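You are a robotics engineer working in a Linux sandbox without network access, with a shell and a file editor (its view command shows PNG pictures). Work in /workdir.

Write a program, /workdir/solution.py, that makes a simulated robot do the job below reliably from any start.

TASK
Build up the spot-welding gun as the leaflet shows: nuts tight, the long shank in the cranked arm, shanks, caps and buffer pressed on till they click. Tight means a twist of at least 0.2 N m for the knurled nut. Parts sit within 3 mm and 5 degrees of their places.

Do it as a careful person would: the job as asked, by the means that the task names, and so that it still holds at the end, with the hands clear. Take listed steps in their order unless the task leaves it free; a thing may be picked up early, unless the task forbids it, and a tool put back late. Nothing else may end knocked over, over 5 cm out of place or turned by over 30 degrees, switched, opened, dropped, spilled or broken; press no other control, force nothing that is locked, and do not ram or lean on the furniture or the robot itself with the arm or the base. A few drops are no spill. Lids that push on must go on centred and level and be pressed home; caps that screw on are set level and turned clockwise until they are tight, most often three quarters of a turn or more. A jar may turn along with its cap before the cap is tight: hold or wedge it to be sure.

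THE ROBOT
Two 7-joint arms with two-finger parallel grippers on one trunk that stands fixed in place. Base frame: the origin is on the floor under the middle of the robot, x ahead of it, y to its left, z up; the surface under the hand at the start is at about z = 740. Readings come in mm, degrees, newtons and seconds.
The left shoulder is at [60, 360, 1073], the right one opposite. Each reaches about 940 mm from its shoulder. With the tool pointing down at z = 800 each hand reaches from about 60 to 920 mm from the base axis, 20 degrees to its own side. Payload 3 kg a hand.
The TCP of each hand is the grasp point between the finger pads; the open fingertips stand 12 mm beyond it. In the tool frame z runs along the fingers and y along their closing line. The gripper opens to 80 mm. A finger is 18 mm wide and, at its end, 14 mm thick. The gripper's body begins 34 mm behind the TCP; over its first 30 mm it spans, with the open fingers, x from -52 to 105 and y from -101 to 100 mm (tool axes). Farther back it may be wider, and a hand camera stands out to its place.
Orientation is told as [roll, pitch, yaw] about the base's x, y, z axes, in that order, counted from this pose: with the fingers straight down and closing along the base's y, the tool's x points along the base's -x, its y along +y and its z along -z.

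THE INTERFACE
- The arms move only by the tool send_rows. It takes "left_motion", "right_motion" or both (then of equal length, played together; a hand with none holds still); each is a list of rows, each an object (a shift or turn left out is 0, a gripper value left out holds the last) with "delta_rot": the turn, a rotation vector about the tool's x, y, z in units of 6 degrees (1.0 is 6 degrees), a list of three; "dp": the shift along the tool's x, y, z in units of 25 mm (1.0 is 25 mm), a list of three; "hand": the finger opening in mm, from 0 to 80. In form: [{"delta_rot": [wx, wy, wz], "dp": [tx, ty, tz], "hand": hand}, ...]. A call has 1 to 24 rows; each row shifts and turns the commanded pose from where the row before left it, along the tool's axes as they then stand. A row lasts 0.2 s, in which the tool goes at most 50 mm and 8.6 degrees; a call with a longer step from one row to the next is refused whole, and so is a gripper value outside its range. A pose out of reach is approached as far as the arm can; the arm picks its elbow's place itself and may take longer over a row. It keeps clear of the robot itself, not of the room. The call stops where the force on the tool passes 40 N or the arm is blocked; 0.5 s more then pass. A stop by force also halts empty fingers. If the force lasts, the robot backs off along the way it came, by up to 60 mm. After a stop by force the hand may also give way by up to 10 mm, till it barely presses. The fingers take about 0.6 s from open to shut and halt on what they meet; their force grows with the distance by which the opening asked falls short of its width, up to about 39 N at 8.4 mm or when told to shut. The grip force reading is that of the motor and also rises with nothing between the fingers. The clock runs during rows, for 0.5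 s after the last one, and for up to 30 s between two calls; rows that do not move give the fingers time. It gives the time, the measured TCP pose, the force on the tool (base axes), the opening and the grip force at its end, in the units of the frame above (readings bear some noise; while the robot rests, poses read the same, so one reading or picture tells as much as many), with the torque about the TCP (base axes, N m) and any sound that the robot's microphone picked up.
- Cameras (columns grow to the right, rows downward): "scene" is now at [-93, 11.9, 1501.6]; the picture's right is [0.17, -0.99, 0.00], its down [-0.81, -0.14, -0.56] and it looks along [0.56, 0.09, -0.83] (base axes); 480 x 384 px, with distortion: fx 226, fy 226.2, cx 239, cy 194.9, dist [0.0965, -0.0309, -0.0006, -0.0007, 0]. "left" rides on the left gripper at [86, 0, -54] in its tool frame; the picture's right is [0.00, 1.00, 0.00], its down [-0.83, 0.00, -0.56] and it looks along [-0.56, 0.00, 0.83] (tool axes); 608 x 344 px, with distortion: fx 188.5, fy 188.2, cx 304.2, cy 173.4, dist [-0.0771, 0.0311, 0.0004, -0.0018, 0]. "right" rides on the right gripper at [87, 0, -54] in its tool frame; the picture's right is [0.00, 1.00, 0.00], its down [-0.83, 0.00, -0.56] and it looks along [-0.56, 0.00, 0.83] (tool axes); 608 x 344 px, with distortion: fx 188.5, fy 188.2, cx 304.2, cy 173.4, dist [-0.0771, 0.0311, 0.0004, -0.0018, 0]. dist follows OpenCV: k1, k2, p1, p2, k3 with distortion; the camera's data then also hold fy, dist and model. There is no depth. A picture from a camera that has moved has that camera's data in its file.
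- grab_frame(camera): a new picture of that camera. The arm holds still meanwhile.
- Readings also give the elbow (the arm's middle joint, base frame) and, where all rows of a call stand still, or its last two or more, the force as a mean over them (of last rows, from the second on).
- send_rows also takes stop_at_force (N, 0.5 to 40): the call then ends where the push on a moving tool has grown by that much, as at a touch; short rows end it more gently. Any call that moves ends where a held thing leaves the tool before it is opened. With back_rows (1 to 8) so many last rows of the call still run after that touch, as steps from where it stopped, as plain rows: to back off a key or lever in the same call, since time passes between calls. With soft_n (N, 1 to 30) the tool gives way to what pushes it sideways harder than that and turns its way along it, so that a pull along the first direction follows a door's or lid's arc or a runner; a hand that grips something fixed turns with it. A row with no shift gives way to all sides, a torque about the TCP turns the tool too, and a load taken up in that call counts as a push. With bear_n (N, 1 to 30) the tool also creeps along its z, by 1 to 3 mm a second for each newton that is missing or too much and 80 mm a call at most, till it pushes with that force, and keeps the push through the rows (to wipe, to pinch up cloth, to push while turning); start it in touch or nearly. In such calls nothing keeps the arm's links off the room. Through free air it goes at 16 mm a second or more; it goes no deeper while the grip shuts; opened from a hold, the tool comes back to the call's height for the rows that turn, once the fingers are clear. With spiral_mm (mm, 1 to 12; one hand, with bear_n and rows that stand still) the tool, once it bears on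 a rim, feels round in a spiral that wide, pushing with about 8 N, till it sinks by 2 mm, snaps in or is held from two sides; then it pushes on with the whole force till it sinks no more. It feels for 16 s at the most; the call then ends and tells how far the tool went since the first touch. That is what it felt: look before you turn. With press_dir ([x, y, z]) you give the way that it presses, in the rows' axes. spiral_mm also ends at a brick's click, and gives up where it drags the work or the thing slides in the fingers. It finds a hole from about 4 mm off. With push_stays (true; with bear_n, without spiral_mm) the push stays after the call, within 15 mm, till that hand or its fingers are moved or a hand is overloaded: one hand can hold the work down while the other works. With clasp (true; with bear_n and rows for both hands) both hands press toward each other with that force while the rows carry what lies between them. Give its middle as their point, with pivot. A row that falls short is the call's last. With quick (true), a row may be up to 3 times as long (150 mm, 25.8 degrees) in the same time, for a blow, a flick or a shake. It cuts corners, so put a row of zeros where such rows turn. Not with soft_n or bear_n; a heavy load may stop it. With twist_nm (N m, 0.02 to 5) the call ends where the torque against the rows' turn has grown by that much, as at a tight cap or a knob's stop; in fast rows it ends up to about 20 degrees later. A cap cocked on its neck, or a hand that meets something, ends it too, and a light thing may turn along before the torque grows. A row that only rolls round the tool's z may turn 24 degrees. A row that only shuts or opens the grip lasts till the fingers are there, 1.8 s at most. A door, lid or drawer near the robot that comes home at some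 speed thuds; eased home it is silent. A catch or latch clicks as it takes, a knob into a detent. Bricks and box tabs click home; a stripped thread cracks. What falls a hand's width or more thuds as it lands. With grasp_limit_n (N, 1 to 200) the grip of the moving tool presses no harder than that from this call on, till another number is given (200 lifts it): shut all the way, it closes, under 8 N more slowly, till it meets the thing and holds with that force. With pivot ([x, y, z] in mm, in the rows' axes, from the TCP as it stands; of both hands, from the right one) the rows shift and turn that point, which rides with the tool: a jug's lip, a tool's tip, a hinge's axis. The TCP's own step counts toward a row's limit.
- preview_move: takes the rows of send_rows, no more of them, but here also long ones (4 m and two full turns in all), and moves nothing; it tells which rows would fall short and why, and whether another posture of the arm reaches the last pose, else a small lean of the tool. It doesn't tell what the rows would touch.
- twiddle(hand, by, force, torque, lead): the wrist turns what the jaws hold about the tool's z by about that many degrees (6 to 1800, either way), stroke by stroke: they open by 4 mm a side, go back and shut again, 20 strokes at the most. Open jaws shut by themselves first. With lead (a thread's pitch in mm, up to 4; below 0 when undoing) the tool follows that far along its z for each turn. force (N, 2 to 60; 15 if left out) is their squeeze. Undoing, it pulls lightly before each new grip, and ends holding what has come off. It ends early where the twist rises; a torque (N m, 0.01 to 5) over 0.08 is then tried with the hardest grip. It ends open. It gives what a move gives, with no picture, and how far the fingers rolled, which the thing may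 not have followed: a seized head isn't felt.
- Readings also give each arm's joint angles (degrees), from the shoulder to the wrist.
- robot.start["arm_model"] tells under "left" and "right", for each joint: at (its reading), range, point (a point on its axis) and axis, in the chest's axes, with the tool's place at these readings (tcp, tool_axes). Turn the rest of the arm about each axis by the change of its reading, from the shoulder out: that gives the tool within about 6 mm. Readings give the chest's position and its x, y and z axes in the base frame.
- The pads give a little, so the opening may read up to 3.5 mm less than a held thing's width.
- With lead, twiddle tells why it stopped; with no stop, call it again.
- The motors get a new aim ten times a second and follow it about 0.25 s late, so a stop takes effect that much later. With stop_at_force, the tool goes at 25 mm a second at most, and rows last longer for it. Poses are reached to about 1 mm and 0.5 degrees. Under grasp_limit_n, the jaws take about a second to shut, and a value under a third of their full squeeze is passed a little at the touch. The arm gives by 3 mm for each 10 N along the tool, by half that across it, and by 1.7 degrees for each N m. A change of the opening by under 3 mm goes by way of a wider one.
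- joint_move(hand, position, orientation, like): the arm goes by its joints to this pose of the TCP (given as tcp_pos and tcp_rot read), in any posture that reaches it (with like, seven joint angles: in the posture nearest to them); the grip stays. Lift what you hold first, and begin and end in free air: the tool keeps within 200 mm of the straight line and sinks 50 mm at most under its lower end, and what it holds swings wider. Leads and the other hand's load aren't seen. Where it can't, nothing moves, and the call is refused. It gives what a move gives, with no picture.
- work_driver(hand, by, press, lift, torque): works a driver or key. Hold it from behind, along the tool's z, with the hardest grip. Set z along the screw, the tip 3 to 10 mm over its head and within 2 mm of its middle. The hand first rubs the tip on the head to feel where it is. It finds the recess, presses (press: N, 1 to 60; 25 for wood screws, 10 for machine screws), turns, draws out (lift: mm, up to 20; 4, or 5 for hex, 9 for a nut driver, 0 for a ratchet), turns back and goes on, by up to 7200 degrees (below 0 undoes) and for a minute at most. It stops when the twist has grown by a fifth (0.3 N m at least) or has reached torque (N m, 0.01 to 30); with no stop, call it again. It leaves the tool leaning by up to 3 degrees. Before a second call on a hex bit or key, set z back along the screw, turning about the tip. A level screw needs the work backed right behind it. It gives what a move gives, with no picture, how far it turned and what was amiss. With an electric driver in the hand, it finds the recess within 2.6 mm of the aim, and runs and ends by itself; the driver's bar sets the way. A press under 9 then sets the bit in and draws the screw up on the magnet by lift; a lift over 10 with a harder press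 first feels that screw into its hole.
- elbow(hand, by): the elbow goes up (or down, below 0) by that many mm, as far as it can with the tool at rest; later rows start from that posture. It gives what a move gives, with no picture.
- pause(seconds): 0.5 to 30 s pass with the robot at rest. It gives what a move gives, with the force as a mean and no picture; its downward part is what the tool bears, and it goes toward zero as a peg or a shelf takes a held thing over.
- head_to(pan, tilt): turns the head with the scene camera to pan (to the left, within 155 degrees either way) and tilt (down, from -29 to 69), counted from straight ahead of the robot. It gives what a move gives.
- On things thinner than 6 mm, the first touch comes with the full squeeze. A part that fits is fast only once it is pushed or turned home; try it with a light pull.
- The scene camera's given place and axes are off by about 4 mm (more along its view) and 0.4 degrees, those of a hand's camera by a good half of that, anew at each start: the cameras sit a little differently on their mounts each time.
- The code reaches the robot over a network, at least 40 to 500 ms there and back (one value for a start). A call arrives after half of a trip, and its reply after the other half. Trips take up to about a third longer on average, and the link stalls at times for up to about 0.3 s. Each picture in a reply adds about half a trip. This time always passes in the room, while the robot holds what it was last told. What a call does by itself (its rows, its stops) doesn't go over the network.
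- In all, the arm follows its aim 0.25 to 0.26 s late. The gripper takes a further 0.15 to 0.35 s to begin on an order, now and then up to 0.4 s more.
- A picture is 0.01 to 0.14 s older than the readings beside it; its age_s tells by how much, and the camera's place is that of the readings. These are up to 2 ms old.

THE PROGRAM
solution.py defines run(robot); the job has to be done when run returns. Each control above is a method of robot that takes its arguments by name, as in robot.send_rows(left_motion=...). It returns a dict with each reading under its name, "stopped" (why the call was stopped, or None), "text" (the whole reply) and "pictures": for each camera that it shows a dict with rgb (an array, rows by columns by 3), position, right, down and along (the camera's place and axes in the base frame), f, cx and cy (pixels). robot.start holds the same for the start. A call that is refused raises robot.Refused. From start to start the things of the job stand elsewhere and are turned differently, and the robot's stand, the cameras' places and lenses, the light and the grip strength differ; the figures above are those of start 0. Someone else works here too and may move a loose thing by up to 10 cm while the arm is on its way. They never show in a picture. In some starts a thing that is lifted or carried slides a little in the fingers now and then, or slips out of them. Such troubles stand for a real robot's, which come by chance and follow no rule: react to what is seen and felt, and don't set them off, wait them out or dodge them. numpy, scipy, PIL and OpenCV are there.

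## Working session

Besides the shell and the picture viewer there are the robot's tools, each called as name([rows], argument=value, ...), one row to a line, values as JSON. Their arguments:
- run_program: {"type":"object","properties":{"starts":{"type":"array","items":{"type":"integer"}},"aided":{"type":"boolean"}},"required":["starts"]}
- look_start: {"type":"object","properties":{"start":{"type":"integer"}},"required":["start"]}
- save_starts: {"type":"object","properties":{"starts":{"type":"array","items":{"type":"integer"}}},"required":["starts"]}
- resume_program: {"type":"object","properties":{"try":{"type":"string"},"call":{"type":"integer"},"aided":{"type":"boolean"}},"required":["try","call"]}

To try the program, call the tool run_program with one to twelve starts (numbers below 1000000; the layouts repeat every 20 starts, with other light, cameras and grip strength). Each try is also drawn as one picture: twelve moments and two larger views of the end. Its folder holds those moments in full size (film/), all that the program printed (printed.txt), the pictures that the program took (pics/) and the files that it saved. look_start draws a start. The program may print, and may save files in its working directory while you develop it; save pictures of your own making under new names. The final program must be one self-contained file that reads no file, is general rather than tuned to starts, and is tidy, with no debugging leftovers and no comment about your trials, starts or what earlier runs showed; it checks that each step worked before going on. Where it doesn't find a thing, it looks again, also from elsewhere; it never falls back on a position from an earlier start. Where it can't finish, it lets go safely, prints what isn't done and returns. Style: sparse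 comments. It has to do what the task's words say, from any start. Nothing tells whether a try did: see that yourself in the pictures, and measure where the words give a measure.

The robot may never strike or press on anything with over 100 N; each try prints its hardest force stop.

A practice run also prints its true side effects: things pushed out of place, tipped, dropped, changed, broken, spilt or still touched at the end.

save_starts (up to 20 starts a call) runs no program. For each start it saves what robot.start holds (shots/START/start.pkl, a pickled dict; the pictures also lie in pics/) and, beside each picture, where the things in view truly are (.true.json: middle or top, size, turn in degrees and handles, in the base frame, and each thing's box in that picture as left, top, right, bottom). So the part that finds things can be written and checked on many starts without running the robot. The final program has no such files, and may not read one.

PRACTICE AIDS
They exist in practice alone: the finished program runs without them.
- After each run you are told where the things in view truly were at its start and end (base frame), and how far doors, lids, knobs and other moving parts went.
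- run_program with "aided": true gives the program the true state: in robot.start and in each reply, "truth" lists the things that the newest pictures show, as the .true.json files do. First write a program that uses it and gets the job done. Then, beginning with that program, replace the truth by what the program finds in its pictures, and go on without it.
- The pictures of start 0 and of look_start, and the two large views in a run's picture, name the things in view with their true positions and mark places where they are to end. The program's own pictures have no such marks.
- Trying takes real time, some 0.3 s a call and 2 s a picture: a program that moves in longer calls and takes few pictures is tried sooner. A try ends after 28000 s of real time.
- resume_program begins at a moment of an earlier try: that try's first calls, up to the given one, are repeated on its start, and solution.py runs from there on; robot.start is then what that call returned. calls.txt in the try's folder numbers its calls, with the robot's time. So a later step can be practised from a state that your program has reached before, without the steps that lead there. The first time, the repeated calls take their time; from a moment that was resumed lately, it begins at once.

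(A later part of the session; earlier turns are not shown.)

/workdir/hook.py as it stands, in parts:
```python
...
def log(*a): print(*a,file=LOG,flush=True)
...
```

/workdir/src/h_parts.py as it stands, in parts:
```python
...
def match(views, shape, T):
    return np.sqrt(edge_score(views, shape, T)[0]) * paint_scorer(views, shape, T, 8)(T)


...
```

```bash
cd /workdir && for s in 23 24 30; do echo == $s; awk '/!side x/{f=1} f' runs/016_start$s/log.txt | grep '^ !' | grep -v "elbow\|left \[\]\|opened \[\]\|again\|!pinch" | sed -E "s/\('(small|link)', [^)]*\),? ?//g" | cut -c1-900; done
```

```text
== 23
 !side x 0.4/0.1 1.3/-0.7 1.3/0.2 2.1/-0.2 2.1/0.2 2.9/3.0 2.9/6.9 2.9/6.1 4.6/6.9pop
 !truth after side [('short', [462.0, 315.0, 784.0], 94), ('domed', [483.0, 315.0, 783.0], 94)]
 !ladder after side x 3:60.8/2 | 6:60.6/6 | 9:60.5/9 | 12:60.4/11 | 20:60.1/21 | 39:59.7/21 F [-0.8 1.0 -0.2]
 !side z 0.5/-0.1 1.5/0.6 1.5/0.8 3.1/0.3 4.0/1.2 4.0/0.5 4.5/2.5 4.6/6.6 4.6/6.6 4.7/9.1 5.1/12.3 5.1/13.9 5.2/15.4
 !truth after side [('short', [463.0, 315.0, 784.0], 94), ('domed', [484.0, 315.0, 783.0], 94)]
 !ladder after side z 3:60.7/4 | 6:60.7/4 | 9:60.5/8 | 12:60.6/11 | 20:60.2/21 | 39:60.2/21 F [-2.1 -1.6 -0.6]
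 !gripped 30 15.4 [] [-0.4 -0.5 0.7]
 !pull 0.8/[1.1 0.4 -0.0] 1.8/[-0.5 -0.8 -0.8] BACK 1.6/[1.7 -0.1 1.4] 0.7/[-0.5 0.1 1.1] -0.2/[-1.4 0.4 1.2] -1.2/[1.1 0.5 1.0] -1.6/[-1.0 0.1 2.2] -1.8/[-0.4 0.2 3.6] -2.7/[-0.5 0.2 5.1] -3.0/[-3.5 0.3 5.3] -3.8/[-2.2 0.5 7.6]
 !ladder after pull 3:63.1/2 | 6:62.3/5 | 9:61.2/8 | 12:60.2/10 | 20:60.3/21 | 39:60.3/21 F [-0.1 0.3 3.3]
 !gripped 30 15.3 [] [0.2 0.8 -0.5]
 !pull 0.2/[-1.9 0.1 -0.4] 1.0/[-3.8 -3.0 -2.7]snap 1.1/[-2.7 -2.9 -4.7] 1.2/[-3.2 -3.8 -4.6] 1.7/[-1.3 -5.2 -6.4] 2.2/[-2.7 -4.7 -6.0] 5.5/[-0.4 -0.5 0.2]pop BACK 4.4/[0.5 -0.1 0.1] 3.3/[-1.5 -0.8 -0.4] 2.6/[-1.7 -1.8 1.4] 1.8/[-0.3 -0.8 0.6] 1.5/[-2.0 -1.7 0.9] 0.8/[-0.6 -0.4 1.2] 0.6/[-1.9 -1.5 1.8] -0.3/[-1.2 0.0 0.0] -1.2/[-1.0 -1.8 2.2] -1.2/[-1.9 -1.9 2.1] -1.9/[-3.0 -2.2 2.3]snap -2.0/[-1.9 -0.6 5.5] -2.1/[-3.0 -0.3 7.2]
 !ladder after long pull 3:60.3/2 | 6:60.4/6 | 9:60.4/9 | 12:60.4/12 | 20:59.8/21 pop | 39:59.8/21 F [-1.0 -0.5 -1.4]
 !unwind left [-51.0 -44.1 14.8 161.6 11.6 61.8 -55.9]
 !unwind right [-35.0 -43.2 -0.8 161.9 -0.4 61.1 -45.6]
== 24
 !side x 0.2/0.0 1.3/-0.7 2.2/-0.5 3.1/-0.5 3.6/-0.8 3.8/1.8 3.8/2.2 5.1/2.1pop
 !truth after side [('short', [412.0, 265.0, 784.0], 94)]
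 !ladder after side x 3:60.6/3 | 6:60.6/4 | 9:60.4/9 | 12:60.3/13 | 20:60.0/20 | 39:59.7/33 F [0.4 0.8 -0.4]
 !side z 1.2/-0.3 2.1/0.1 2.1/-0.4 3.2/-0.5 4.3/-0.1 4.3/0.0 5.0/1.7 5.0/2.4 5.1/5.6 5.1/6.0 5.3/8.4 5.4/11.7 5.5/14.3
 !truth after side [('short', [414.0, 265.0, 784.0], 96)]
 !ladder after side z 3:60.7/14 | 6:60.5/3 | 9:60.3/9 | 12:60.3/13 | 20:60.1/20 | 39:59.6/33 F [-1.0 0.5 -1.6]
 !gripped 30 15.0 [] [0.6 -1.3 -0.1]
 !pull 0.9/[1.3 -0.5 -0.8] 2.5/[-0.5 -0.7 -0.1] BACK 1.2/[-0.4 -1.0 -0.4] 0.1/[1.1 -0.4 -1.3] -0.9/[0.6 0.2 -0.6] -1.5/[-0.3 -0.7 0.6] -2.0/[0.7 -1.1 0.7] -2.2/[0.0 -1.3 2.3] -2.8/[-0.9 0.2 4.0] -3.4/[-2.2 -2.6 2.7]snap -3.4/[-2.4 -1.9 2.5] -3.6/[-1.3 0.5 5.4] -3.7/[-1.5 -0.4 8.0]
 !ladder after pull 3:60.2/4 | 6:60.2/4 | 9:60.3/10 | 12:60.3/10 | 20:60.0/19 pop | 39:59.8/34 F [-0.6 -0.4 -0.9]
 !gripped 30 15.1 [] [1.0 -0.3 -0.5]
 !pull 0.2/[1.8 -2.7 -4.3]snap 0.3/[-0.2 -4.4 -6.1] 0.4/[1.5 -5.8 -7.7] 0.5/[0.5 -4.8 -7.0] 1.1/[1.4 -5.4 -9.3] 2.3/[2.1 -5.8 -9.0] 5.6/[0.1 -3.2 -2.7]pop BACK 5.5/[-0.6 -4.4 -0.9] 4.5/[-1.4 -3.5 0.1] 4.2/[-0.8 -3.7 0.2] 2.9/[-1.5 -3.6 0.1] 1.8/[0.4 -3.3 -0.1] 0.9/[-0.2 -0.9 -0.5] 1.0/[-0.2 -1.6 -0.4] -0.2/[-0.8 -0.3 -0.6] -0.4/[-1.5 -2.6 0.9] -0.9/[-1.6 -2.8 3.1] -1.2/[-0.8 -2.7 3.2] -1.9/[-1.9 -2.5 2.3]snap -2.0/[-1.1 -0.3 5.9] -2.1/[-2.1 -3.1 7.6]
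 !ladder after long pull 3:60.3/3 | 6:60.3/4 | 9:60.2/10 | 12:60.2/10 | 20:60.0/19 pop | 39:59.7/34 F [0.5 1.0 -1.1]
 !unwind left [-39.5 -42.7 3.5 161.7 2.6 61.1 -48.3]
 !unwind right [-26.3 -43.5 -9.3 161.8 -7.2 61.5 -40.0]
== 30
 !side x -0.1/1.5 1.1/1.1 2.5/1.1 2.5/0.3 3.4/1.0 3.7/2.1 3.9/3.6 3.9/4.3 3.9/6.4 5.4/5.6pop
 !truth after side []
 !ladder after side x 3:61.1/3 | 6:60.8/6 | 9:60.3/8 | 12:60.3/11 | 20:60.0/16 | 39:59.8/26 F [-3.0 -2.0 0.6]
 !side z 1.2/0.4 1.2/0.4 2.2/-0.5 2.2/-0.7 3.1/0.5 3.8/0.3 4.3/1.1 4.4/3.5 4.5/5.2 4.5/5.5 4.6/8.0 4.6/7.2 4.7/9.6 4.7/12.1 4.7/12.1 4.8/14.4
 !truth after side []
 !ladder after side z 3:60.7/5 | 6:60.7/5 | 9:60.3/7 | 12:60.2/11 | 20:60.2/15 | 39:60.1/26 F [-1.4 -0.1 2.9]
 !gripped 30 15.5 [] [1.8 1.0 0.1]
 !pull 1.0/[2.4 1.0 2.3] 2.0/[2.0 0.5 1.1] BACK 1.9/[1.6 1.3 0.9] 0.1/[1.8 0.3 0.8] -1.0/[1.3 1.3 2.4] -1.8/[-0.1 0.4 1.2] -2.8/[0.3 0.2 1.4] -3.6/[-0.2 1.3 1.8] -4.2/[0.8 1.3 3.7] -4.4/[-0.5 0.3 3.4] -4.8/[0.2 -2.6 1.2]snap -5.0/[0.2 -2.9 4.9] -5.2/[1.1 -1.0 8.3]
 !ladder after pull 3:60.4/3 | 6:60.3/6 | 9:60.3/7 | 12:60.2/10 | 20:60.2/16 | 39:59.8/26 pop F [-0.7 -0.5 -0.5]
 !left ['snap']
 !gripped 30 14.9 ['pop'] [0.6 -1.1 -0.4]
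 !pull 0.9/[1.3 -0.5 -0.6] 2.9/[0.5 -0.8 0.1] 3.4/[2.5 -0.7 0.2] 4.0/[3.2 -0.9 -0.5] 5.5/[2.4 -1.7 0.9] BACK 4.9/[1.7 -1.6 1.5] 3.9/[1.8 -0.4 1.3] 2.2/[0.2 -0.6 0.1] 2.0/[2.6 -0.1 0.4] 1.1/[2.1 -1.0 1.5] 0.0/[1.7 -0.7 0.4] -0.1/[0.8 -0.9 -0.3] -0.7/[1.9 -0.7 1.0] -1.1/[3.5 0.1 1.4] -1.1/[2.0 -1.0 3.0] -1.7/[0.9 -0.6 4.1] -1.8/[1.1 -1.3 3.8] -2.5/[0.8 -0.6 6.5]snap
 !ladder after long pull 3:60.2/5 | 6:60.2/5 | 9:60.2/8 | 12:60.1/11 | 20:60.1/16 | 39:59.9/26 pop F [-0.6 -0.4 0.8]
 !unwind left [-26.0 -43.6 -9.5 161.8 -7.8 61.6 -39.1]
 !unwind right [-26.8 -43.9 -8.9 162.2 -7.0 61.6 -39.6]
```

```bash
cd /workdir && python - <<'E'
import glob,re
for f in sorted(glob.glob('runs/017*/log.txt')):
    L=open(f).read().split('\n'); step=None
    for i,l in enumerate(L):
        if l.startswith('STEP'): step=int(l.split()[1]); n=0
        if step in (16,17,18,19) and "'heard'" in l and n<5:
            n+=1
            m=re.match(r"\s+\[\d+\] (\w) (\S+) (\{.*?\})? ?t\S+ (\[.*?\]) r(\[.*?\]) F(\[.*?\]) M(\[.*?\]) gap (\S+) gf (\S+).*'heard': '(.*?)'",l)
            print(f[14:16],step,m[1],(m[3] or '').replace("'grasp_limit_n': ",''),'z',m[4].split()[2],m[5],'F',m[6],'M',m[7],m[8],m[9],m[10])
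E
```

```text
40 16 l  z 793.5] [-0.2 17.7 0.0] F [3.4 -3.0 -0.9] M [0.01 -0.01 0.04] 14.6 26.0 snap
40 17 l  z 793.7] [0.0 0.0 -0.8] F [-3.8 -0.5 0.7] M [-0.03 0.06 -0.04] 14.8 26.2 snap
40 18 r {3} z 791.1] [0.1 0.1 90.3] F [-2.3 0.5 2.7] M [-0.03 0.03 -0.07] 60.1 3.6 snap pop
40 18 r  z 792.9] [-0.1 -0.4 -0.2] F [1.7 3.8 1.1] M [0.02 -0.13 -0.04] 15.2 26.7 snap
40 19 r  z 795.1] [0.0 7.9 0.2] F [-0.1 1.0 -0.8] M [0.0 0.03 -0.01] 14.8 25.9 pop
40 19 l  z 794.3] [0.1 0.0 -1.2] F [0.3 0.8 -1.0] M [-0.01 -0.01 0.0] 14.8 25.9 snap
41 16 l  z 795.9] [0.0 0.0 0.0] F [1.0 2.8 -1.8] M [-0.03 -0.03 -0.01] 14.6 24.4 snap
41 17 l  z 793.6] [0.1 0.0 0.3] F [-2.9 -1.5 -1.7] M [0.01 0.03 -0.15] 15.1 24.4 snap
41 18 l {3} z 792.1] [0.2 9.9 -89.9] F [3.5 0.9 -0.2] M [0.0 -0.03 -0.01] 60.6 2.1 snap
41 19 l {12} z 789.9] [0.1 0.0 -91.0] F [2.5 0.4 -0.4] M [0.0 0.1 0.26] 72.9 11.6 snap
44 16 l  z 792.5] [-0.1 -0.1 0.1] F [3.5 0.6 -1.6] M [-0.01 -0.01 0.02] 14.6 40.8 snap
44 17 l  z 793.6] [-0.3 -0.1 -0.4] F [-2.5 -2.1 -0.8] M [0.01 0.03 -0.05] 14.7 40.8 snap
44 18 l  z 795.1] [-0.1 -0.1 0.1] F [0.7 -0.1 -0.8] M [0.0 0.0 0.01] 14.6 40.6 pop
44 18 l  z 793.4] [-0.1 -0.1 0.1] F [4.2 0.8 -2.2] M [0.01 0.0 0.04] 14.6 40.6 snap
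44 18 l {3} z 791.2] [0.1 10.0 -90.0] F [-0.4 1.2 3.9] M [0.05 0.01 0.0] 60.8 4.2 snap pop
44 18 l  z 793.6] [0.0 0.0 0.0] F [0.3 1.7 2.3] M [0.03 -0.17 0.05] 14.7 40.5 snap
44 19 l {3} z 790.6] [0.1 -0.2 -90.5] F [2.6 0.7 1.7] M [0.0 -0.05 0.17] 73.1 6.3 snap pop
44 19 l {200} z 792.7] [0.3 0.1 -0.2] F [-0.9 -0.3 -0.4] M [0.01 0.0 0.03] 14.8 41.1 pop
44 19 l  z 793.1] [0.3 0.2 -0.6] F [-1.8 1.8 1.9] M [0.0 0.07 -0.29] 14.8 41.0 snap
44 19 l {6} z 789.6] [0.2 -0.2 -90.9] F [0.1 0.6 0.0] M [0.03 -0.04 0.04] 73.5 4.7 snap pop
44 19 l  z 792.1] [0.1 0.2 -0.1] F [0.1 -0.2 1.6] M [0.04 0.02 0.03] 14.7 41.1 pop
46 16 l  z 792.9] [0.1 -0.1 0.0] F [3.8 -0.2 -0.2] M [0.01 0.02 0.0] 14.7 31.2 snap
46 17 l {3} z 791.5] [-0.2 0.3 -91.3] F [-0.2 0.4 0.1] M [0.01 0.01 -0.03] 59.5 3.3 snap
46 18 l {3} z 790.3] [0.0 0.2 -90.1] F [0.1 0.8 0.0] M [-0.01 -0.04 0.02] 60.2 2.8 snap pop
46 18 l  z 794.2] [-0.1 -0.3 0.3] F [0.9 -1.2 1.3] M [-0.02 -0.14 -0.05] 14.7 30.2 snap
46 19 l  z 793.2] [0.1 -0.1 0.0] F [0.6 0.3 -1.1] M [0.01 0.01 0.0] 14.8 30.8 pop
46 19 l  z 793.0] [0.1 0.0 0.0] F [-2.8 1.1 0.8] M [-0.02 0.02 -0.02] 14.8 31.1 snap
46 19 l {3} z 792.0] [0.0 0.0 -91.0] F [0.8 0.4 -1.1] M [0.02 -0.01 -0.02] 73.6 2.0 snap pop
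46 19 l  z 793.4] [-0.2 -0.3 0.0] F [-0.3 1.9 0.0] M [0.0 -0.01 -0.01] 15.2 30.9 pop
46 19 l  z 793.7] [-0.2 -0.4 0.1] F [2.3 3.7 -0.6] M [0.02 -0.05 -0.02] 15.2 30.2 snap
47 16 l {3} z 789.1] [-0.2 10.1 90.3] F [0.8 -0.1 0.0] M [-0.01 0.03 -0.02] 46.5 3.5 snap
47 17 l  z 792.8] [-0.1 0.2 -0.8] F [-3.9 0.0 2.5] M [0.0 0.02 -0.07] 14.9 29.2 snap
47 18 l {12} z 790.6] [-0.1 10.0 90.4] F [-1.1 -0.2 -0.5] M [0.0 0.0 -0.03] 59.7 11.9 snap pop
47 18 l  z 793.5] [0.2 -0.1 0.5] F [2.9 1.3 -0.2] M [0.03 -0.12 -0.01] 15.1 29.4 snap
48 16 l  z 794.0] [0.3 -0.1 0.0] F [1.6 -0.9 0.3] M [-0.03 -0.03 -0.08] 14.5 39.6 snap
48 17 l {3} z 791.3] [-0.3 0.1 -93.1] F [0.6 -0.8 0.3] M [-0.03 0.05 -0.01] 59.0 4.6 snap
48 18 l {6} z 792.2] [0.2 9.8 89.9] F [-1.1 1.0 -0.3] M [0.0 -0.05 0.0] 60.1 8.0 snap pop
48 18 l  z 795.2] [0.1 -0.2 0.0] F [1.8 0.7 2.7] M [-0.02 -0.14 0.0] 14.6 39.6 snap
50 16 l {3} z 791.0] [0.1 10.1 89.9] F [-1.4 0.2 0.9] M [0.0 -0.04 -0.04] 46.1 2.0 snap
50 17 l {3} z 791.3] [0.2 10.2 87.3] F [-0.3 0.5 0.7] M [-0.02 0.02 -0.02] 59.1 1.7 snap
50 18 l {12} z 792.0] [0.2 10.1 89.8] F [-0.3 -0.4 3.4] M [-0.02 0.05 0.01] 59.9 11.9 snap pop
50 18 l  z 793.9] [-0.1 -0.3 -0.2] F [7.5 0.9 -2.5] M [0.01 -0.14 0.01] 15.3 20.9 snap
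50 19 l  z 793.7] [-0.1 7.6 0.0] F [-0.9 -0.2 -1.2] M [0.04 0.02 -0.01] 15.4 20.4 pop
50 19 l  z 794.2] [-3.4 1.2 15.1] F [0.6 0.3 -0.9] M [0.0 0.01 0.05] 14.9 21.0 pop
51 16 l  z 794.6] [0.0 -0.3 -0.1] F [2.1 -2.1 -0.1] M [-0.02 -0.03 0.0] 14.3 40.9 snap
51 17 l {3} z 789.8] [-0.1 10.1 -91.3] F [-2.6 0.5 -1.1] M [0.04 0.04 -0.06] 59.3 3.4 snap
51 18 l {6} z 790.7] [0.1 10.0 -90.2] F [-2.8 -0.5 -0.9] M [-0.02 0.0 0.03] 60.4 5.7 snap pop
51 18 l  z 793.4] [0.3 -0.5 -0.1] F [1.1 -2.8 3.0] M [-0.03 -0.15 -0.02] 14.8 41.0 snap
51 19 l {9} z 790.4] [-0.1 10.2 -91.7] F [0.7 0.3 -0.3] M [-0.02 0.03 0.02] 73.2 6.8 snap pop
51 19 l {200} z 792.7] [0.1 0.1 -0.1] F [0.2 0.0 -0.8] M [-0.01 -0.01 0.0] 14.5 40.9 pop
51 19 l  z 793.2] [0.2 0.3 -0.6] F [-2.8 3.4 4.3] M [0.0 0.1 -0.31] 14.5 41.1 snap
```

```bash
cd /workdir && for s in 46 48 50; do python lg.py 017_start$s 18 v | sed -E 's/q\[[^]]*\]//; s/ t[0-9.]+ / /' | awk '/register/{n++} n>=2' | cut -c1-170 | grep -v "l 14\|l 13\|stop_at\|elbow"; echo; done
```

```text
  register p115 host [-5.7 -100.0 35.0] 0.1  <T[-0.4 1.5 -0.2] y-0>
    [1120] l 1  [463.9 265.1 811.9] r[-0.1 0.2 -90.2] F[0.1 0.1 -0.1] M[-0.03 0.03 -0.02] gap 72.6 gf 0.0  
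    [1122] l 3  [463.9 264.6 790.2] r[-0.1 0.2 -90.2] F[-0.3 -0.3 0.2] M[-0.02 0.01 -0.01] gap 72.6 gf 0.1  
    [1123] l 5 {'grasp_limit_n': 3} [464.1 264.5 790.3] r[0.0 0.2 -90.1] F[0.1 0.8 0.0] M[-0.01 -0.04 0.02] gap 60.2 gf 2.8  {'heard': 'snap pop'}
    [1124] l 5 {'grasp_limit_n': 200} [464.1 264.5 790.3] r[0.0 0.2 -90.1] F[0.4 -0.7 0.2] M[0.01 0.02 -0.02] gap 73.1 gf 0.1  
    [1125] l 3  [462.2 264.9 825.4] r[0.0 0.2 -90.1] F[-0.2 0.0 0.5] M[0.0 0.01 0.05] gap 73.1 gf 0.0  
  pinch 3:60.2* 200:73.1 ['snap', 'pop']
    [1126] l 1  [463.2 264.5 839.5] r[0.0 0.1 -90.1] F[-0.7 -0.6 -0.3] M[-0.05 0.0 -0.01] gap 73.1 gf 0.1  
    [1129] l 1  [470.1 263.9 810.4] r[-0.1 0.0 -0.1] F[1.0 0.0 0.5] M[0.0 0.03 0.0] gap 28.0 gf 0.0  
    [1130] l 1  [470.1 265.0 811.6] r[-0.1 0.0 0.0] F[-0.5 -0.4 0.5] M[0.01 0.0 -0.04] gap 28.0 gf 0.0  
    [1132] l 3  [470.1 264.3 793.0] r[-0.1 0.0 -0.1] F[0.6 0.3 0.0] M[-0.01 0.03 -0.03] gap 28.0 gf 0.1  
    [1133] l 5 {'grasp_limit_n': 4} [469.9 264.6 792.9] r[-0.1 0.0 0.4] F[0.1 -0.2 0.9] M[0.03 0.02 -0.03] gap 15.5 gf 5.5  
    [1134] l 5 {'grasp_limit_n': 200} [469.9 264.6 792.9] r[-0.1 0.0 0.4] F[-0.4 0.5 0.3] M[0.02 -0.02 0.04] gap 14.7 gf 30.6  
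    [1135] l 3  [471.4 265.0 792.9] r[-0.1 0.0 0.4] F[-1.2 -0.3 -0.8] M[0.01 0.02 -0.01] gap 14.7 gf 30.8  
    [1136] l 3  [471.4 265.0 793.0] r[-0.1 0.0 0.4] F[-0.1 0.3 0.1] M[-0.01 0.02 0.0] gap 14.7 gf 30.7  
    [1137] l 3  [473.2 264.7 792.6] r[-0.1 0.0 0.4] F[-0.8 0.0 -0.1] M[0.0 0.0 0.01] gap 14.7 gf 30.6  
    [1138] l 3  [474.1 265.0 793.2] r[-0.1 0.0 0.4] F[-0.4 0.1 0.3] M[0.0 -0.03 -0.03] gap 14.7 gf 30.8  
    [1139] l 3  [473.1 264.9 793.1] r[-0.1 0.0 0.4] F[-0.2 0.2 0.3] M[-0.01 -0.01 0.0] gap 14.7 gf 30.8  
    [1140] l 3  [472.0 264.7 793.5] r[-0.1 0.0 0.4] F[-0.9 -0.1 0.2] M[-0.03 -0.01 -0.02] gap 14.7 gf 30.9  
    [1141] l 3  [470.8 265.2 793.2] r[-0.1 -0.1 0.5] F[-0.4 -1.4 -0.1] M[0.02 -0.07 0.02] gap 14.7 gf 30.5  
    [1142] l 3  [470.1 265.3 793.4] r[-0.1 -0.2 0.5] F[1.3 -2.5 0.1] M[-0.02 -0.08 0.03] gap 14.7 gf 30.6  
    [1143] l 3  [468.6 264.8 793.3] r[-0.1 -0.1 0.4] F[1.1 -0.2 0.2] M[-0.01 0.02 0.01] gap 14.7 gf 30.6  
    [1144] l 3  [467.5 264.9 794.2] r[-0.1 -0.3 0.3] F[0.9 -1.2 1.3] M[-0.02 -0.14 -0.05] gap 14.7 gf 30.2  {'heard': 'snap'}
    [1145] l 3  [467.4 264.9 794.2] r[0.0 -0.3 0.2] F[0.7 -0.3 0.7] M[0.01 -0.08 -0.04] gap 14.7 gf 30.1  
    [1146] l 2  [467.4 264.9 794.1] r[0.0 -0.3 0.2] F[0.6 0.0 0.2] M[0.04 -0.02 -0.05] gap 27.4 gf 0.0  
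    [1147] l 3  [467.3 265.1 823.3] r[-0.1 -0.4 0.3] F[-0.3 -0.7 -0.2] M[0.01 -0.04 -0.02] gap 27.4 gf 0.1  
 !reseat short shank 4:15.5 200:14.7 ['snap', 'pop', 'snap']
  fast ['snap', 'pop', 'snap']

  register p139 host [-7.0 -100.2 35.0] 0.0  <T[0.2 -2.0 -0.5] y0>
    [1330] l 3  [565.0 365.6 792.1] r[0.4 9.6 89.8] F[0.2 -0.3 -0.1] M[0.0 -0.02 0.04] gap 72.6 gf 0.0  
    [1331] l 5 {'grasp_limit_n': 3} [564.9 366.0 792.1] r[0.2 9.8 89.9] F[-0.9 -0.2 0.1] M[0.01 0.0 0.03] gap 61.3 gf 2.9  
    [1332] l 5 {'grasp_limit_n': 6} [564.4 366.2 792.2] r[0.2 9.8 89.9] F[-1.1 1.0 -0.3] M[0.0 -0.05 0.0] gap 60.1 gf 8.0  {'heard': 'snap pop'}
    [1333] l 5 {'grasp_limit_n': 200} [564.4 366.1 792.2] r[0.2 9.8 89.9] F[1.0 -0.2 0.5] M[-0.01 -0.05 0.0] gap 73.4 gf 0.1  
    [1334] l 3  [564.9 366.3 826.5] r[0.2 9.8 89.9] F[0.4 -0.3 0.4] M[0.01 0.01 -0.01] gap 73.4 gf 0.1  
  pinch 3:61.3 6:60.1* 200:73.4 ['snap', 'pop']
    [1335] l 1  [564.5 366.9 840.2] r[0.2 9.8 89.9] F[0.3 0.6 0.6] M[0.02 0.01 -0.02] gap 73.4 gf 0.0  
    [1338] l 1  [571.1 365.8 811.1] r[-0.2 0.0 0.0] F[0.0 0.6 0.8] M[-0.01 0.04 -0.01] gap 28.3 gf 0.0  
    [1340] l 3  [570.9 364.7 794.2] r[-0.2 0.0 0.0] F[-0.4 0.4 -0.5] M[0.01 0.0 0.0] gap 28.3 gf 0.1  
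    [1341] l 5 {'grasp_limit_n': 4} [571.0 364.7 794.1] r[0.1 0.1 0.0] F[0.4 1.5 0.1] M[0.03 0.01 -0.03] gap 15.3 gf 5.4  
    [1342] l 5 {'grasp_limit_n': 200} [571.0 364.8 794.1] r[0.1 0.1 0.0] F[-0.2 1.4 -0.2] M[-0.01 -0.03 -0.01] gap 14.6 gf 39.0  
    [1343] l 3  [572.3 364.5 793.8] r[0.2 0.1 0.0] F[-0.7 2.2 -0.1] M[0.05 0.04 -0.07] gap 14.6 gf 39.8  
    [1344] l 3  [573.6 364.6 793.7] r[0.2 0.1 -0.1] F[-0.9 3.4 1.8] M[0.01 0.04 -0.04] gap 14.6 gf 39.6  
    [1345] l 3  [574.7 364.7 793.9] r[0.2 0.1 -0.1] F[-1.3 2.2 0.6] M[0.06 0.01 -0.04] gap 14.6 gf 39.2  
    [1346] l 3  [576.0 364.2 793.8] r[0.2 0.1 -0.1] F[-0.1 3.0 0.2] M[0.03 0.01 -0.04] gap 14.6 gf 38.9  
    [1347] l 3  [575.2 364.5 793.8] r[0.2 0.1 0.0] F[0.4 2.0 -0.5] M[0.04 -0.01 -0.03] gap 14.6 gf 40.0  
    [1348] l 3  [573.2 364.7 793.8] r[0.2 0.1 0.0] F[0.5 1.7 -0.4] M[0.02 0.06 0.02] gap 14.6 gf 38.9  
    [1349] l 3  [571.5 364.9 793.8] r[0.1 0.1 0.0] F[1.6 -0.7 2.3] M[0.01 0.06 -0.02] gap 14.6 gf 39.2  
    [1350] l 3  [570.7 364.6 793.9] r[0.1 0.1 0.0] F[1.1 0.7 2.3] M[0.0 0.0 0.02] gap 14.6 gf 39.2  
    [1351] l 3  [569.9 364.8 794.1] r[0.1 0.1 0.0] F[0.9 1.2 2.5] M[0.04 0.0 0.02] gap 14.6 gf 39.1  
    [1352] l 3  [568.0 364.9 795.2] r[0.1 -0.2 0.0] F[1.8 0.7 2.7] M[-0.02 -0.14 0.0] gap 14.6 gf 39.6  {'heard': 'snap'}
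    [1353] l 3  [568.0 364.9 795.2] r[0.1 -0.1 0.0] F[0.7 -0.2 2.8] M[-0.07 -0.14 0.06] gap 14.6 gf 39.2  
    [1354] l 3  [568.0 364.9 795.2] r[0.1 -0.1 0.1] F[0.3 2.8 1.0] M[0.0 -0.13 0.01] gap 14.6 gf 38.8  
    [1355] l 3  [568.0 364.9 795.2] r[0.1 0.0 0.0] F[-2.0 -0.8 0.8] M[-0.03 -0.09 0.04] gap 14.6 gf 39.2  
    [1356] l 3  [568.0 364.8 795.2] r[0.1 0.0 0.0] F[0.2 2.6 -2.5] M[-0.02 -0.05 0.06] gap 14.6 gf 39.8  
    [1357] l 3  [568.0 364.8 795.2] r[0.2 0.0 0.1] F[-0.8 3.5 0.5] M[0.04 -0.08 0.0] gap 14.6 gf 39.0  
    [1358] l 3  [568.0 364.9 795.2] r[0.1 0.0 0.0] F[-3.0 -0.8 0.8] M[-0.02 -0.07 0.02] gap 14.6 gf 39.6  
    [1359] l 2  [569.0 365.2 795.1] r[0.1 0.0 0.0] F[-0.4 0.2 -0.1] M[0.02 -0.01 0.01] gap 28.8 gf 0.0  
    [1360] l 3  [568.3 365.3 825.8] r[0.1 0.0 0.0] F[0.2 0.8 -0.3] M[-0.01 0.01 0.04] gap 28.8 gf 0.1  
 !reseat short shank 4:15.3 200:14.6 ['snap', 'pop', 'snap']
  fast ['snap', 'pop', 'snap']

  register p136 host [-7.1 -100.2 35.0] -0.2  <T[0.2 -0.7 -0.2] y0>
    [1359] l 1  [566.0 415.2 811.0] r[-0.1 9.9 90.0] F[-0.4 -0.3 0.6] M[0.02 0.01 -0.01] gap 73.1 gf 0.0  
    [1360] l 1  [566.0 415.2 811.1] r[-0.1 9.9 89.5] F[0.1 -0.5 -0.1] M[-0.01 0.01 0.0] gap 73.1 gf 0.0  
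    [1361] l 1  [564.6 415.6 810.7] r[-0.1 9.9 89.5] F[0.1 -0.5 -0.4] M[-0.01 0.03 -0.01] gap 73.1 gf 0.0  
    [1362] l 1  [565.4 415.8 811.7] r[0.4 10.1 90.1] F[0.3 -1.2 -0.9] M[-0.03 -0.01 0.0] gap 73.1 gf 0.1  
    [1364] l 3  [564.7 413.9 792.0] r[0.4 10.1 90.1] F[-0.2 0.7 0.3] M[0.0 0.02 0.01] gap 73.1 gf 0.1  
    [1365] l 5 {'grasp_limit_n': 3} [565.4 413.9 792.2] r[0.3 10.1 89.9] F[0.0 1.2 0.0] M[0.0 -0.03 -0.04] gap 61.4 gf 2.8  
    [1366] l 5 {'grasp_limit_n': 6} [565.3 413.9 792.2] r[0.3 10.1 89.9] F[-0.9 -0.1 -0.1] M[0.01 -0.02 -0.07] gap 61.4 gf 5.8  
    [1367] l 5 {'grasp_limit_n': 9} [565.3 413.9 792.2] r[0.3 10.1 89.8] F[-0.7 -0.4 2.1] M[-0.04 0.02 -0.02] gap 61.3 gf 8.7  
    [1368] l 5 {'grasp_limit_n': 12} [564.8 413.8 792.0] r[0.2 10.1 89.8] F[-0.3 -0.4 3.4] M[-0.02 0.05 0.01] gap 59.9 gf 11.9  {'heard': 'snap pop'}
    [1369] l 5 {'grasp_limit_n': 200} [564.8 413.8 792.0] r[0.2 10.1 89.8] F[-0.2 0.1 0.5] M[0.0 -0.01 -0.01] gap 73.3 gf 0.1  
    [1370] l 3  [563.7 414.5 825.4] r[0.2 10.1 89.8] F[0.9 -0.3 0.2] M[0.0 0.0 0.03] gap 73.3 gf 0.0  
  pinch 3:61.4 6:61.4 9:61.3 12:59.9* 200:73.3 ['snap', 'pop']
    [1371] l 1  [565.4 414.4 838.2] r[0.2 10.1 89.8] F[-0.3 0.7 -0.4] M[0.03 0.01 -0.01] gap 73.3 gf 0.0  
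    [1374] l 1  [571.2 414.0 810.2] r[-0.1 0.1 -0.3] F[-0.1 -0.7 0.0] M[0.0 -0.02 -0.03] gap 28.3 gf 0.1  
    [1376] l 3  [572.5 414.5 792.4] r[-0.1 0.1 -0.3] F[0.9 0.7 -0.2] M[-0.02 0.0 0.0] gap 28.3 gf 0.0  
    [1377] l 5 {'grasp_limit_n': 4} [572.4 414.6 792.4] r[-0.1 0.1 -0.3] F[0.4 -0.1 0.4] M[0.01 0.01 0.06] gap 15.8 gf 4.0  
    [1378] l 5 {'grasp_limit_n': 200} [572.4 414.6 792.4] r[-0.1 0.1 -0.3] F[0.0 -0.5 -0.2] M[0.0 -0.01 -0.02] gap 15.3 gf 21.2  
    [1379] l 3  [572.4 414.6 792.4] r[-0.1 0.1 -0.3] F[0.5 0.0 0.8] M[0.02 -0.02 0.01] gap 15.3 gf 20.8  
    [1380] l 3  [574.1 414.6 792.8] r[-0.1 0.0 -0.3] F[1.0 -0.7 -1.6] M[-0.01 -0.08 0.02] gap 15.3 gf 21.0  
    [1381] l 3  [575.3 414.2 793.1] r[-0.1 0.0 -0.3] F[-0.7 1.9 -0.1] M[0.02 -0.03 -0.08] gap 15.3 gf 20.8  
    [1382] l 3  [575.4 414.1 793.1] r[-0.1 0.0 -0.4] F[-1.1 3.9 -0.3] M[0.03 -0.07 -0.06] gap 15.3 gf 21.0  
    [1383] l 3  [576.7 414.4 792.9] r[-0.1 0.0 -0.4] F[-1.0 2.6 -1.7] M[0.0 -0.09 -0.06] gap 15.3 gf 21.1  
    [1384] l 3  [576.7 414.4 793.0] r[0.0 -0.1 -0.4] F[0.3 3.7 -1.6] M[0.05 -0.08 -0.09] gap 15.3 gf 21.2  
    [1385] l 3  [575.3 414.3 793.1] r[-0.1 -0.1 -0.3] F[1.6 2.4 -1.2] M[0.03 -0.1 -0.11] gap 15.3 gf 21.1  
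    [1386] l 3  [574.6 414.4 793.1] r[-0.1 0.0 -0.3] F[1.8 2.6 -0.2] M[-0.01 -0.07 -0.04] gap 15.3 gf 20.5  
    [1387] l 3  [572.7 414.2 793.1] r[-0.1 0.0 -0.3] F[1.2 2.5 -1.2] M[0.0 -0.06 -0.03] gap 15.3 gf 20.6  
    [1388] l 3  [571.7 414.5 793.1] r[-0.1 0.0 -0.3] F[0.9 1.8 -0.3] M[0.01 -0.02 -0.05] gap 15.3 gf 20.7  
    [1389] l 3  [570.9 414.5 793.1] r[-0.1 -0.1 -0.3] F[1.5 2.9 -0.2] M[-0.01 -0.08 -0.05] gap 15.3 gf 21.3  
    [1390] l 3  [570.2 414.5 793.7] r[-0.1 -0.2 -0.3] F[6.4 2.4 -1.4] M[0.02 -0.09 -0.04] gap 15.3 gf 20.6  
    [1391] l 3  [569.5 414.8 793.9] r[-0.1 -0.3 -0.2] F[7.5 0.9 -2.5] M[0.01 -0.14 0.01] gap 15.3 gf 20.9  {'heard': 'snap'}
    [1392] l 3  [569.4 414.8 793.9] r[-0.1 -0.3 -0.2] F[4.8 2.5 0.6] M[0.03 -0.09 -0.02] gap 15.3 gf 20.6  
    [1393] l 3  [569.5 414.8 793.9] r[-0.1 -0.2 -0.2] F[1.9 0.4 -0.4] M[0.03 -0.1 0.04] gap 15.3 gf 21.2  
    [1394] l 2  [568.7 413.4 792.8] r[-0.1 -0.2 -0.2] F[-0.2 0.0 0.1] M[0.03 -0.03 -0.01] gap 28.5 gf 0.1  
    [1395] l 3  [568.3 414.7 821.5] r[-0.1 -0.2 -0.2] F[-0.7 -0.4 0.0] M[0.01 -0.02 0.03] gap 28.5 gf 0.0  
 !reseat short shank 4:15.8 200:15.3 ['snap', 'pop', 'snap']
  fast ['snap', 'pop', 'snap']
```

```bash
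cd /workdir && for f in runs/015*/log.txt; do s=$(echo $f | cut -d/ -f2); if grep -q "^STEP 18" $f; then echo == $s; awk '/^STEP 18/{f=1} f' $f | grep "heard\|^STEP\|push\|press\|pinch\|fast\|spiral" | sed -E 's/q\[[^]]*\]//; s/ t[0-9.]+ / /' | cut -c1-210 | head -24; fi; done; ls bak
```

```text
== 015_start24
STEP 18 cap pic106
    [1074] l 3  [433.4 265.5 792.9] r[0.2 -0.3 0.0] F[9.2 0.2 -1.4] M[0.03 -0.05 0.04] gap 14.7 gf 33.7  {'heard': 'snap'}
    [1075] l 3  [433.3 265.4 792.4] r[0.2 -0.1 0.0] F[2.8 1.1 1.9] M[0.0 0.03 -0.02] gap 14.7 gf 33.8  {'heard': 'pop'}
  push calls 15 at [0.0 0.0 0.3] drop 0 misses  ['snap', 'pop'] pitch 0
  press left ['snap', 'pop']
  press left ['snap', 'pop']
  press left ['snap', 'pop']
  fast ['snap', 'pop']
STEP 19 cap pic110
    [1189] l 3  [490.1 265.2 792.7] r[-0.1 0.4 -1.0] F[-10.4 -1.5 -0.3] M[0.0 0.07 -0.13] gap 14.9 gf 33.7  {'heard': 'snap pop'}
 !push failed calls 15 at [-0.3 -0.8 -7.6] drop 0 misses  ['snap', 'pop'] pitch 0
  push calls 22 at [0.1 -0.3 -4.5] drop 0 misses  [] pitch 0
  press left []
  fast []
== 015_start25
STEP 18 cap pic134
    [1285] l 3  [484.9 365.1 790.8] r[0.3 -0.2 0.5] F[0.3 0.5 -0.3] M[0.02 0.01 0.0] gap 14.9 gf 43.4  {'heard': 'pop'}
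    [1287] l 3  [483.5 365.1 791.9] r[0.3 -0.3 0.5] F[4.0 -0.8 -2.1] M[0.03 -0.04 0.04] gap 14.9 gf 43.0  {'heard': 'snap'}
  push calls 12 at [-0.5 -0.2 1.8] drop 0 misses  ['pop', 'snap'] pitch 0
    [1311] l 3  [501.4 357.6 792.7] r[0.1 -0.1 0.5] F[7.7 -1.2 0.0] M[0.01 -0.06 -0.07] gap 0.0 gf 33.4  {'heard': 'snap pop'}
  press left ['pop', 'snap', 'snap', 'pop']
  press left ['pop', 'snap', 'snap', 'pop']
  press left ['pop', 'snap', 'snap', 'pop']
  fast ['pop', 'snap', 'snap', 'pop']
STEP 19 cap pic140
    [1408] l 3  [536.3 364.2 792.4] r[-0.1 0.3 0.6] F[-8.4 -0.9 2.2] M[-0.03 0.05 -0.09] gap 14.6 gf 43.4  {'heard': 'snap pop'}
 !push failed calls 15 at [-1.2 -1.0 -8.9] drop 0 misses  ['snap', 'pop'] pitch 0
  push calls 20 at [0.4 -0.1 -4.7] drop 0 misses  [] pitch 0
  press left []
 !not fast []
 !press failed None []
 !not fast []
== 015_start30
STEP 18 cap pic132
    [1111] l 3  [583.3 415.0 792.9] r[0.0 -0.2 -0.1] F[8.7 -0.1 -3.3] M[0.0 -0.11 0.03] gap 15.1 gf 26.8  {'heard': 'snap'}
    [1113] l 3  [583.1 414.9 792.4] r[0.0 0.1 -0.1] F[2.3 0.8 0.5] M[-0.01 0.0 -0.01] gap 15.1 gf 27.1  {'heard': 'pop'}
  push calls 19 at [-0.4 0.5 0.1] drop 0 misses  ['snap', 'pop'] pitch 0
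  press left ['snap', 'pop']
    [1176] l 3  [601.9 409.9 822.1] r[0.2 0.2 0.0] F[-0.1 -0.4 -0.2] M[0.0 0.02 -0.01] gap 0.0 gf 20.6  {'heard': 'snap'}
  press left ['snap', 'pop', 'snap']
  fast ['snap', 'pop', 'snap']
STEP 19 cap pic136
    [1211] l 3  [641.3 414.9 793.3] r[-0.2 0.7 -1.3] F[-15.4 1.7 3.1] M[0.01 0.16 -0.22] gap 15.1 gf 26.9  {'heard': 'snap'}
 !push failed calls 18 at [-0.2 0.3 -7.7] drop 0 misses  ['snap'] pitch 1
    [1212] l 10 {'stop_at_force': 14} [622.8 414.8 795.3] r[-0.2 0.0 -0.9] F[0.3 -0.6 -0.9] M[-0.01 0.03 -0.02] gap 15.0 gf 26.4  {'heard': 'pop'}
    [1231] l 3  [640.7 414.7 793.6] r[0.3 0.5 -1.7] F[-9.2 0.9 2.8] M[0.03 0.04 -0.2] gap 15.0 gf 26.9  {'heard': 'snap'}
  push calls 19 at [0.2 0.3 -5.2] drop 0 misses  ['snap'] pitch 0
    [1256] l 3  [619.5 409.5 790.1] r[0.0 -0.1 -1.0] F[-5.2 -0.4 0.4] M[-0.01 0.01 0.03] gap 0.0 gf 20.6  {'heard': 'pop'}
  press left ['snap', 'pop']
    [1298] l 3  [620.8 408.7 792.6] r[0.0 -0.1 -1.4] F[-0.1 0.1 -0.4] M[0.02 -0.02 0.0] gap 0.0 gf 21.1  {'heard': 'snap'}
  press left ['snap', 'pop', 'snap']
 !not fast ['snap', 'pop', 'snap']
== 015_start33
STEP 18 cap pic120
    [1080] l 3  [580.9 265.3 793.0] r[0.2 -10.2 0.2] F[5.9 0.7 -1.0] M[0.01 -0.09 0.02] gap 15.2 gf 26.3  {'heard': 'snap pop'}
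  push calls 18 at [-0.2 0.4 -1.1] drop 0 misses  ['snap', 'pop'] pitch 10
  press left ['snap', 'pop']
  press left ['snap', 'pop']
  press left ['snap', 'pop']
  fast ['snap', 'pop']
STEP 19 cap pic124
    [1212] l 3  [638.2 264.0 793.7] r[0.1 -9.2 -0.6] F[-7.0 1.2 0.4] M[0.01 0.03 -0.02] gap 15.2 gf 26.0  {'heard': 'snap pop'}
 !push failed calls 19 at [0.4 -0.3 -7.4] drop 0 misses  ['snap', 'pop'] pitch 9
  push calls 20 at [0.2 0.6 -2.0] drop 0 misses  [] pitch 10
  press left []
  fast []
== 015_start39
STEP 18 cap pic123
    [1078] l 3  [581.3 265.0 792.3] r[-0.3 -10.4 0.1] F[7.9 1.7 0.7] M[0.02 -0.05 -0.07] gap 14.8 gf 40.0  {'heard': 'snap pop'}
  push calls 19 at [0.4 0.2 -0.7] drop 0 misses  ['snap', 'pop'] pitch 10
  press left ['snap', 'pop']
  press left ['snap', 'pop']
  press left ['snap', 'pop']
  fast ['snap', 'pop']
STEP 19 cap pic129
    [1214] l 3  [640.1 265.1 793.4] r[-0.3 -9.6 -1.8] F[-8.4 1.1 -0.3] M[0.02 0.06 -0.04] gap 14.7 gf 40.6  {'heard': 'snap pop'}
 !push failed calls 21 at [-0.1 0.4 -6.4] drop 0 misses  ['snap', 'pop'] pitch 10
  push calls 19 at [0.2 1.0 0.0] drop 0 misses  [] pitch 10
    [1271] l 3  [621.8 259.8 792.0] r[0.1 0.4 -3.4] F[0.3 -0.2 -0.7] M[0.03 0.02 -0.02] gap 0.0 gf 31.0  {'heard': 'snap'}
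  press left ['snap']
  fast ['snap']
011.py
012.py
src012
src015
src017
```

```bash
cd /workdir && for s in 40 46 47 48 50 51; do echo == $s; python lg.py 017_start$s 18 i | grep "\. at\|push\|hold" | tail -9 | cut -c1-100; done
```

```text
== 40
    . at [-0.4 0.2 6.0] F [-0.7 -1.3 0.7] 
    . at [-0.2 0.3 5.1] F [-2.2 -0.7 0.6] 
    . at [-0.2 0.2 3.4] F [-2.1 -0.2 0.9] 
    . at [-0.4 -0.1 2.7] F [-2.4 -0.2 2.0] 
    . at [-0.4 -0.2 2.6] F [-2.1 1.0 3.3] 
    . at [-0.5 -0.3 2.6] F [0.1 2.2 3.8] 
    . at [-0.6 -0.3 2.7] F [-1.0 0.9 1.5] 
    . at [-0.6 -0.3 2.7] F [-0.8 -0.8 1.1] 
  push calls 13 at [-0.6 -0.3 2.7] drop 0 misses  [] pitch 0
== 46
    . at [-0.2 -0.7 4.4] F [-0.9 -0.2 0.1] 
    . at [-0.1 0.2 2.5] F [-0.8 -1.8 -0.4] 
    . at [-0.2 -0.0 2.3] F [-0.3 0.0 1.5] 
    . at [-0.2 -0.2 2.2] F [0.3 0.4 2.2] 
    . at [-0.4 -0.1 2.1] F [0.7 -1.2 5.9] 
    . at [0.0 -0.2 2.2] F [-1.2 0.0 3.0] 
    . at [-0.1 -0.3 2.2] F [-0.8 -0.6 2.5] 
    . at [-0.1 -0.3 2.2] F [-1.1 -0.5 0.3] 
  push calls 14 at [-0.1 -0.3 2.2] drop 0 misses  [] pitch 0
== 47
    . at [0.3 -0.3 4.4] F [-1.8 0.9 -1.0] 
    . at [-0.3 0.1 3.6] F [0.1 0.7 -0.9] 
    . at [-0.8 0.1 3.5] F [0.5 1.5 3.2] 
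    . at [-0.8 0.1 3.5] F [0.9 0.2 2.3] 
    . at [-0.7 0.1 3.4] F [0.3 0.7 4.5] 
    . at [-0.5 0.0 3.3] F [-0.7 2.2 3.6] 
    . at [-0.5 0.0 3.3] F [0.1 0.4 4.6] 
    . at [-0.1 0.2 3.5] F [-1.5 0.5 -0.9] 
  push calls 14 at [-0.1 0.2 3.5] drop 0 misses  [] pitch 10
== 48
    . at [0.1 0.3 5.2] F [-1.9 1.6 -0.8] 
    . at [-0.0 0.5 3.9] F [-1.2 -1.2 0.2] 
    . at [0.3 0.5 2.9] F [-1.0 0.2 0.2] 
    . at [-0.3 0.6 2.7] F [1.2 -0.6 2.8] 
    . at [-0.4 0.7 2.6] F [1.4 -1.1 5.7] 
    . at [-0.3 0.6 2.6] F [0.8 -1.1 3.8] 
    . at [-0.3 0.5 2.7] F [0.1 1.7 3.5] 
    . at [-0.1 0.8 2.7] F [0.7 -1.3 0.8] 
  push calls 14 at [-0.1 0.8 2.7] drop 0 misses  [] pitch 0
== 50
    . at [0.4 0.2 8.6] F [1.2 -0.9 0.0] 
    . at [-0.3 -0.4 7.8] F [1.7 1.5 1.5] 
    . at [-0.5 -0.1 6.6] F [3.1 0.6 0.8] 
    . at [-0.0 -0.2 4.9] F [0.5 1.9 1.2] 
    . at [-0.4 0.0 3.6] F [0.5 -0.1 1.4] 
    . at [-0.1 0.5 3.5] F [1.2 -0.1 2.9] 
    . at [0.0 0.2 3.4] F [0.1 1.2 5.8] 
    . at [-0.0 0.1 3.5] F [0.3 -0.9 0.2] 
  push calls 11 at [-0.0 0.1 3.5] drop 0 misses  [] pitch 0
== 51
    . at [-0.1 0.3 4.2] F [0.3 0.4 -1.1] 
    . at [-0.1 0.2 3.2] F [0.1 1.1 -1.0] 
    . at [-0.1 0.2 2.7] F [0.5 1.2 1.0] 
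    . at [0.3 0.1 2.6] F [-1.0 2.1 2.5] 
    . at [-0.0 -0.0 2.5] F [-0.8 1.7 5.6] 
    . at [0.2 0.1 2.6] F [-1.4 1.3 1.9] 
    . at [0.1 0.1 2.6] F [0.6 0.7 3.0] 
    . at [0.2 0.1 2.7] F [0.9 0.5 0.7] 
  push calls 14 at [0.2 0.1 2.7] drop 0 misses  [] pitch 0
```

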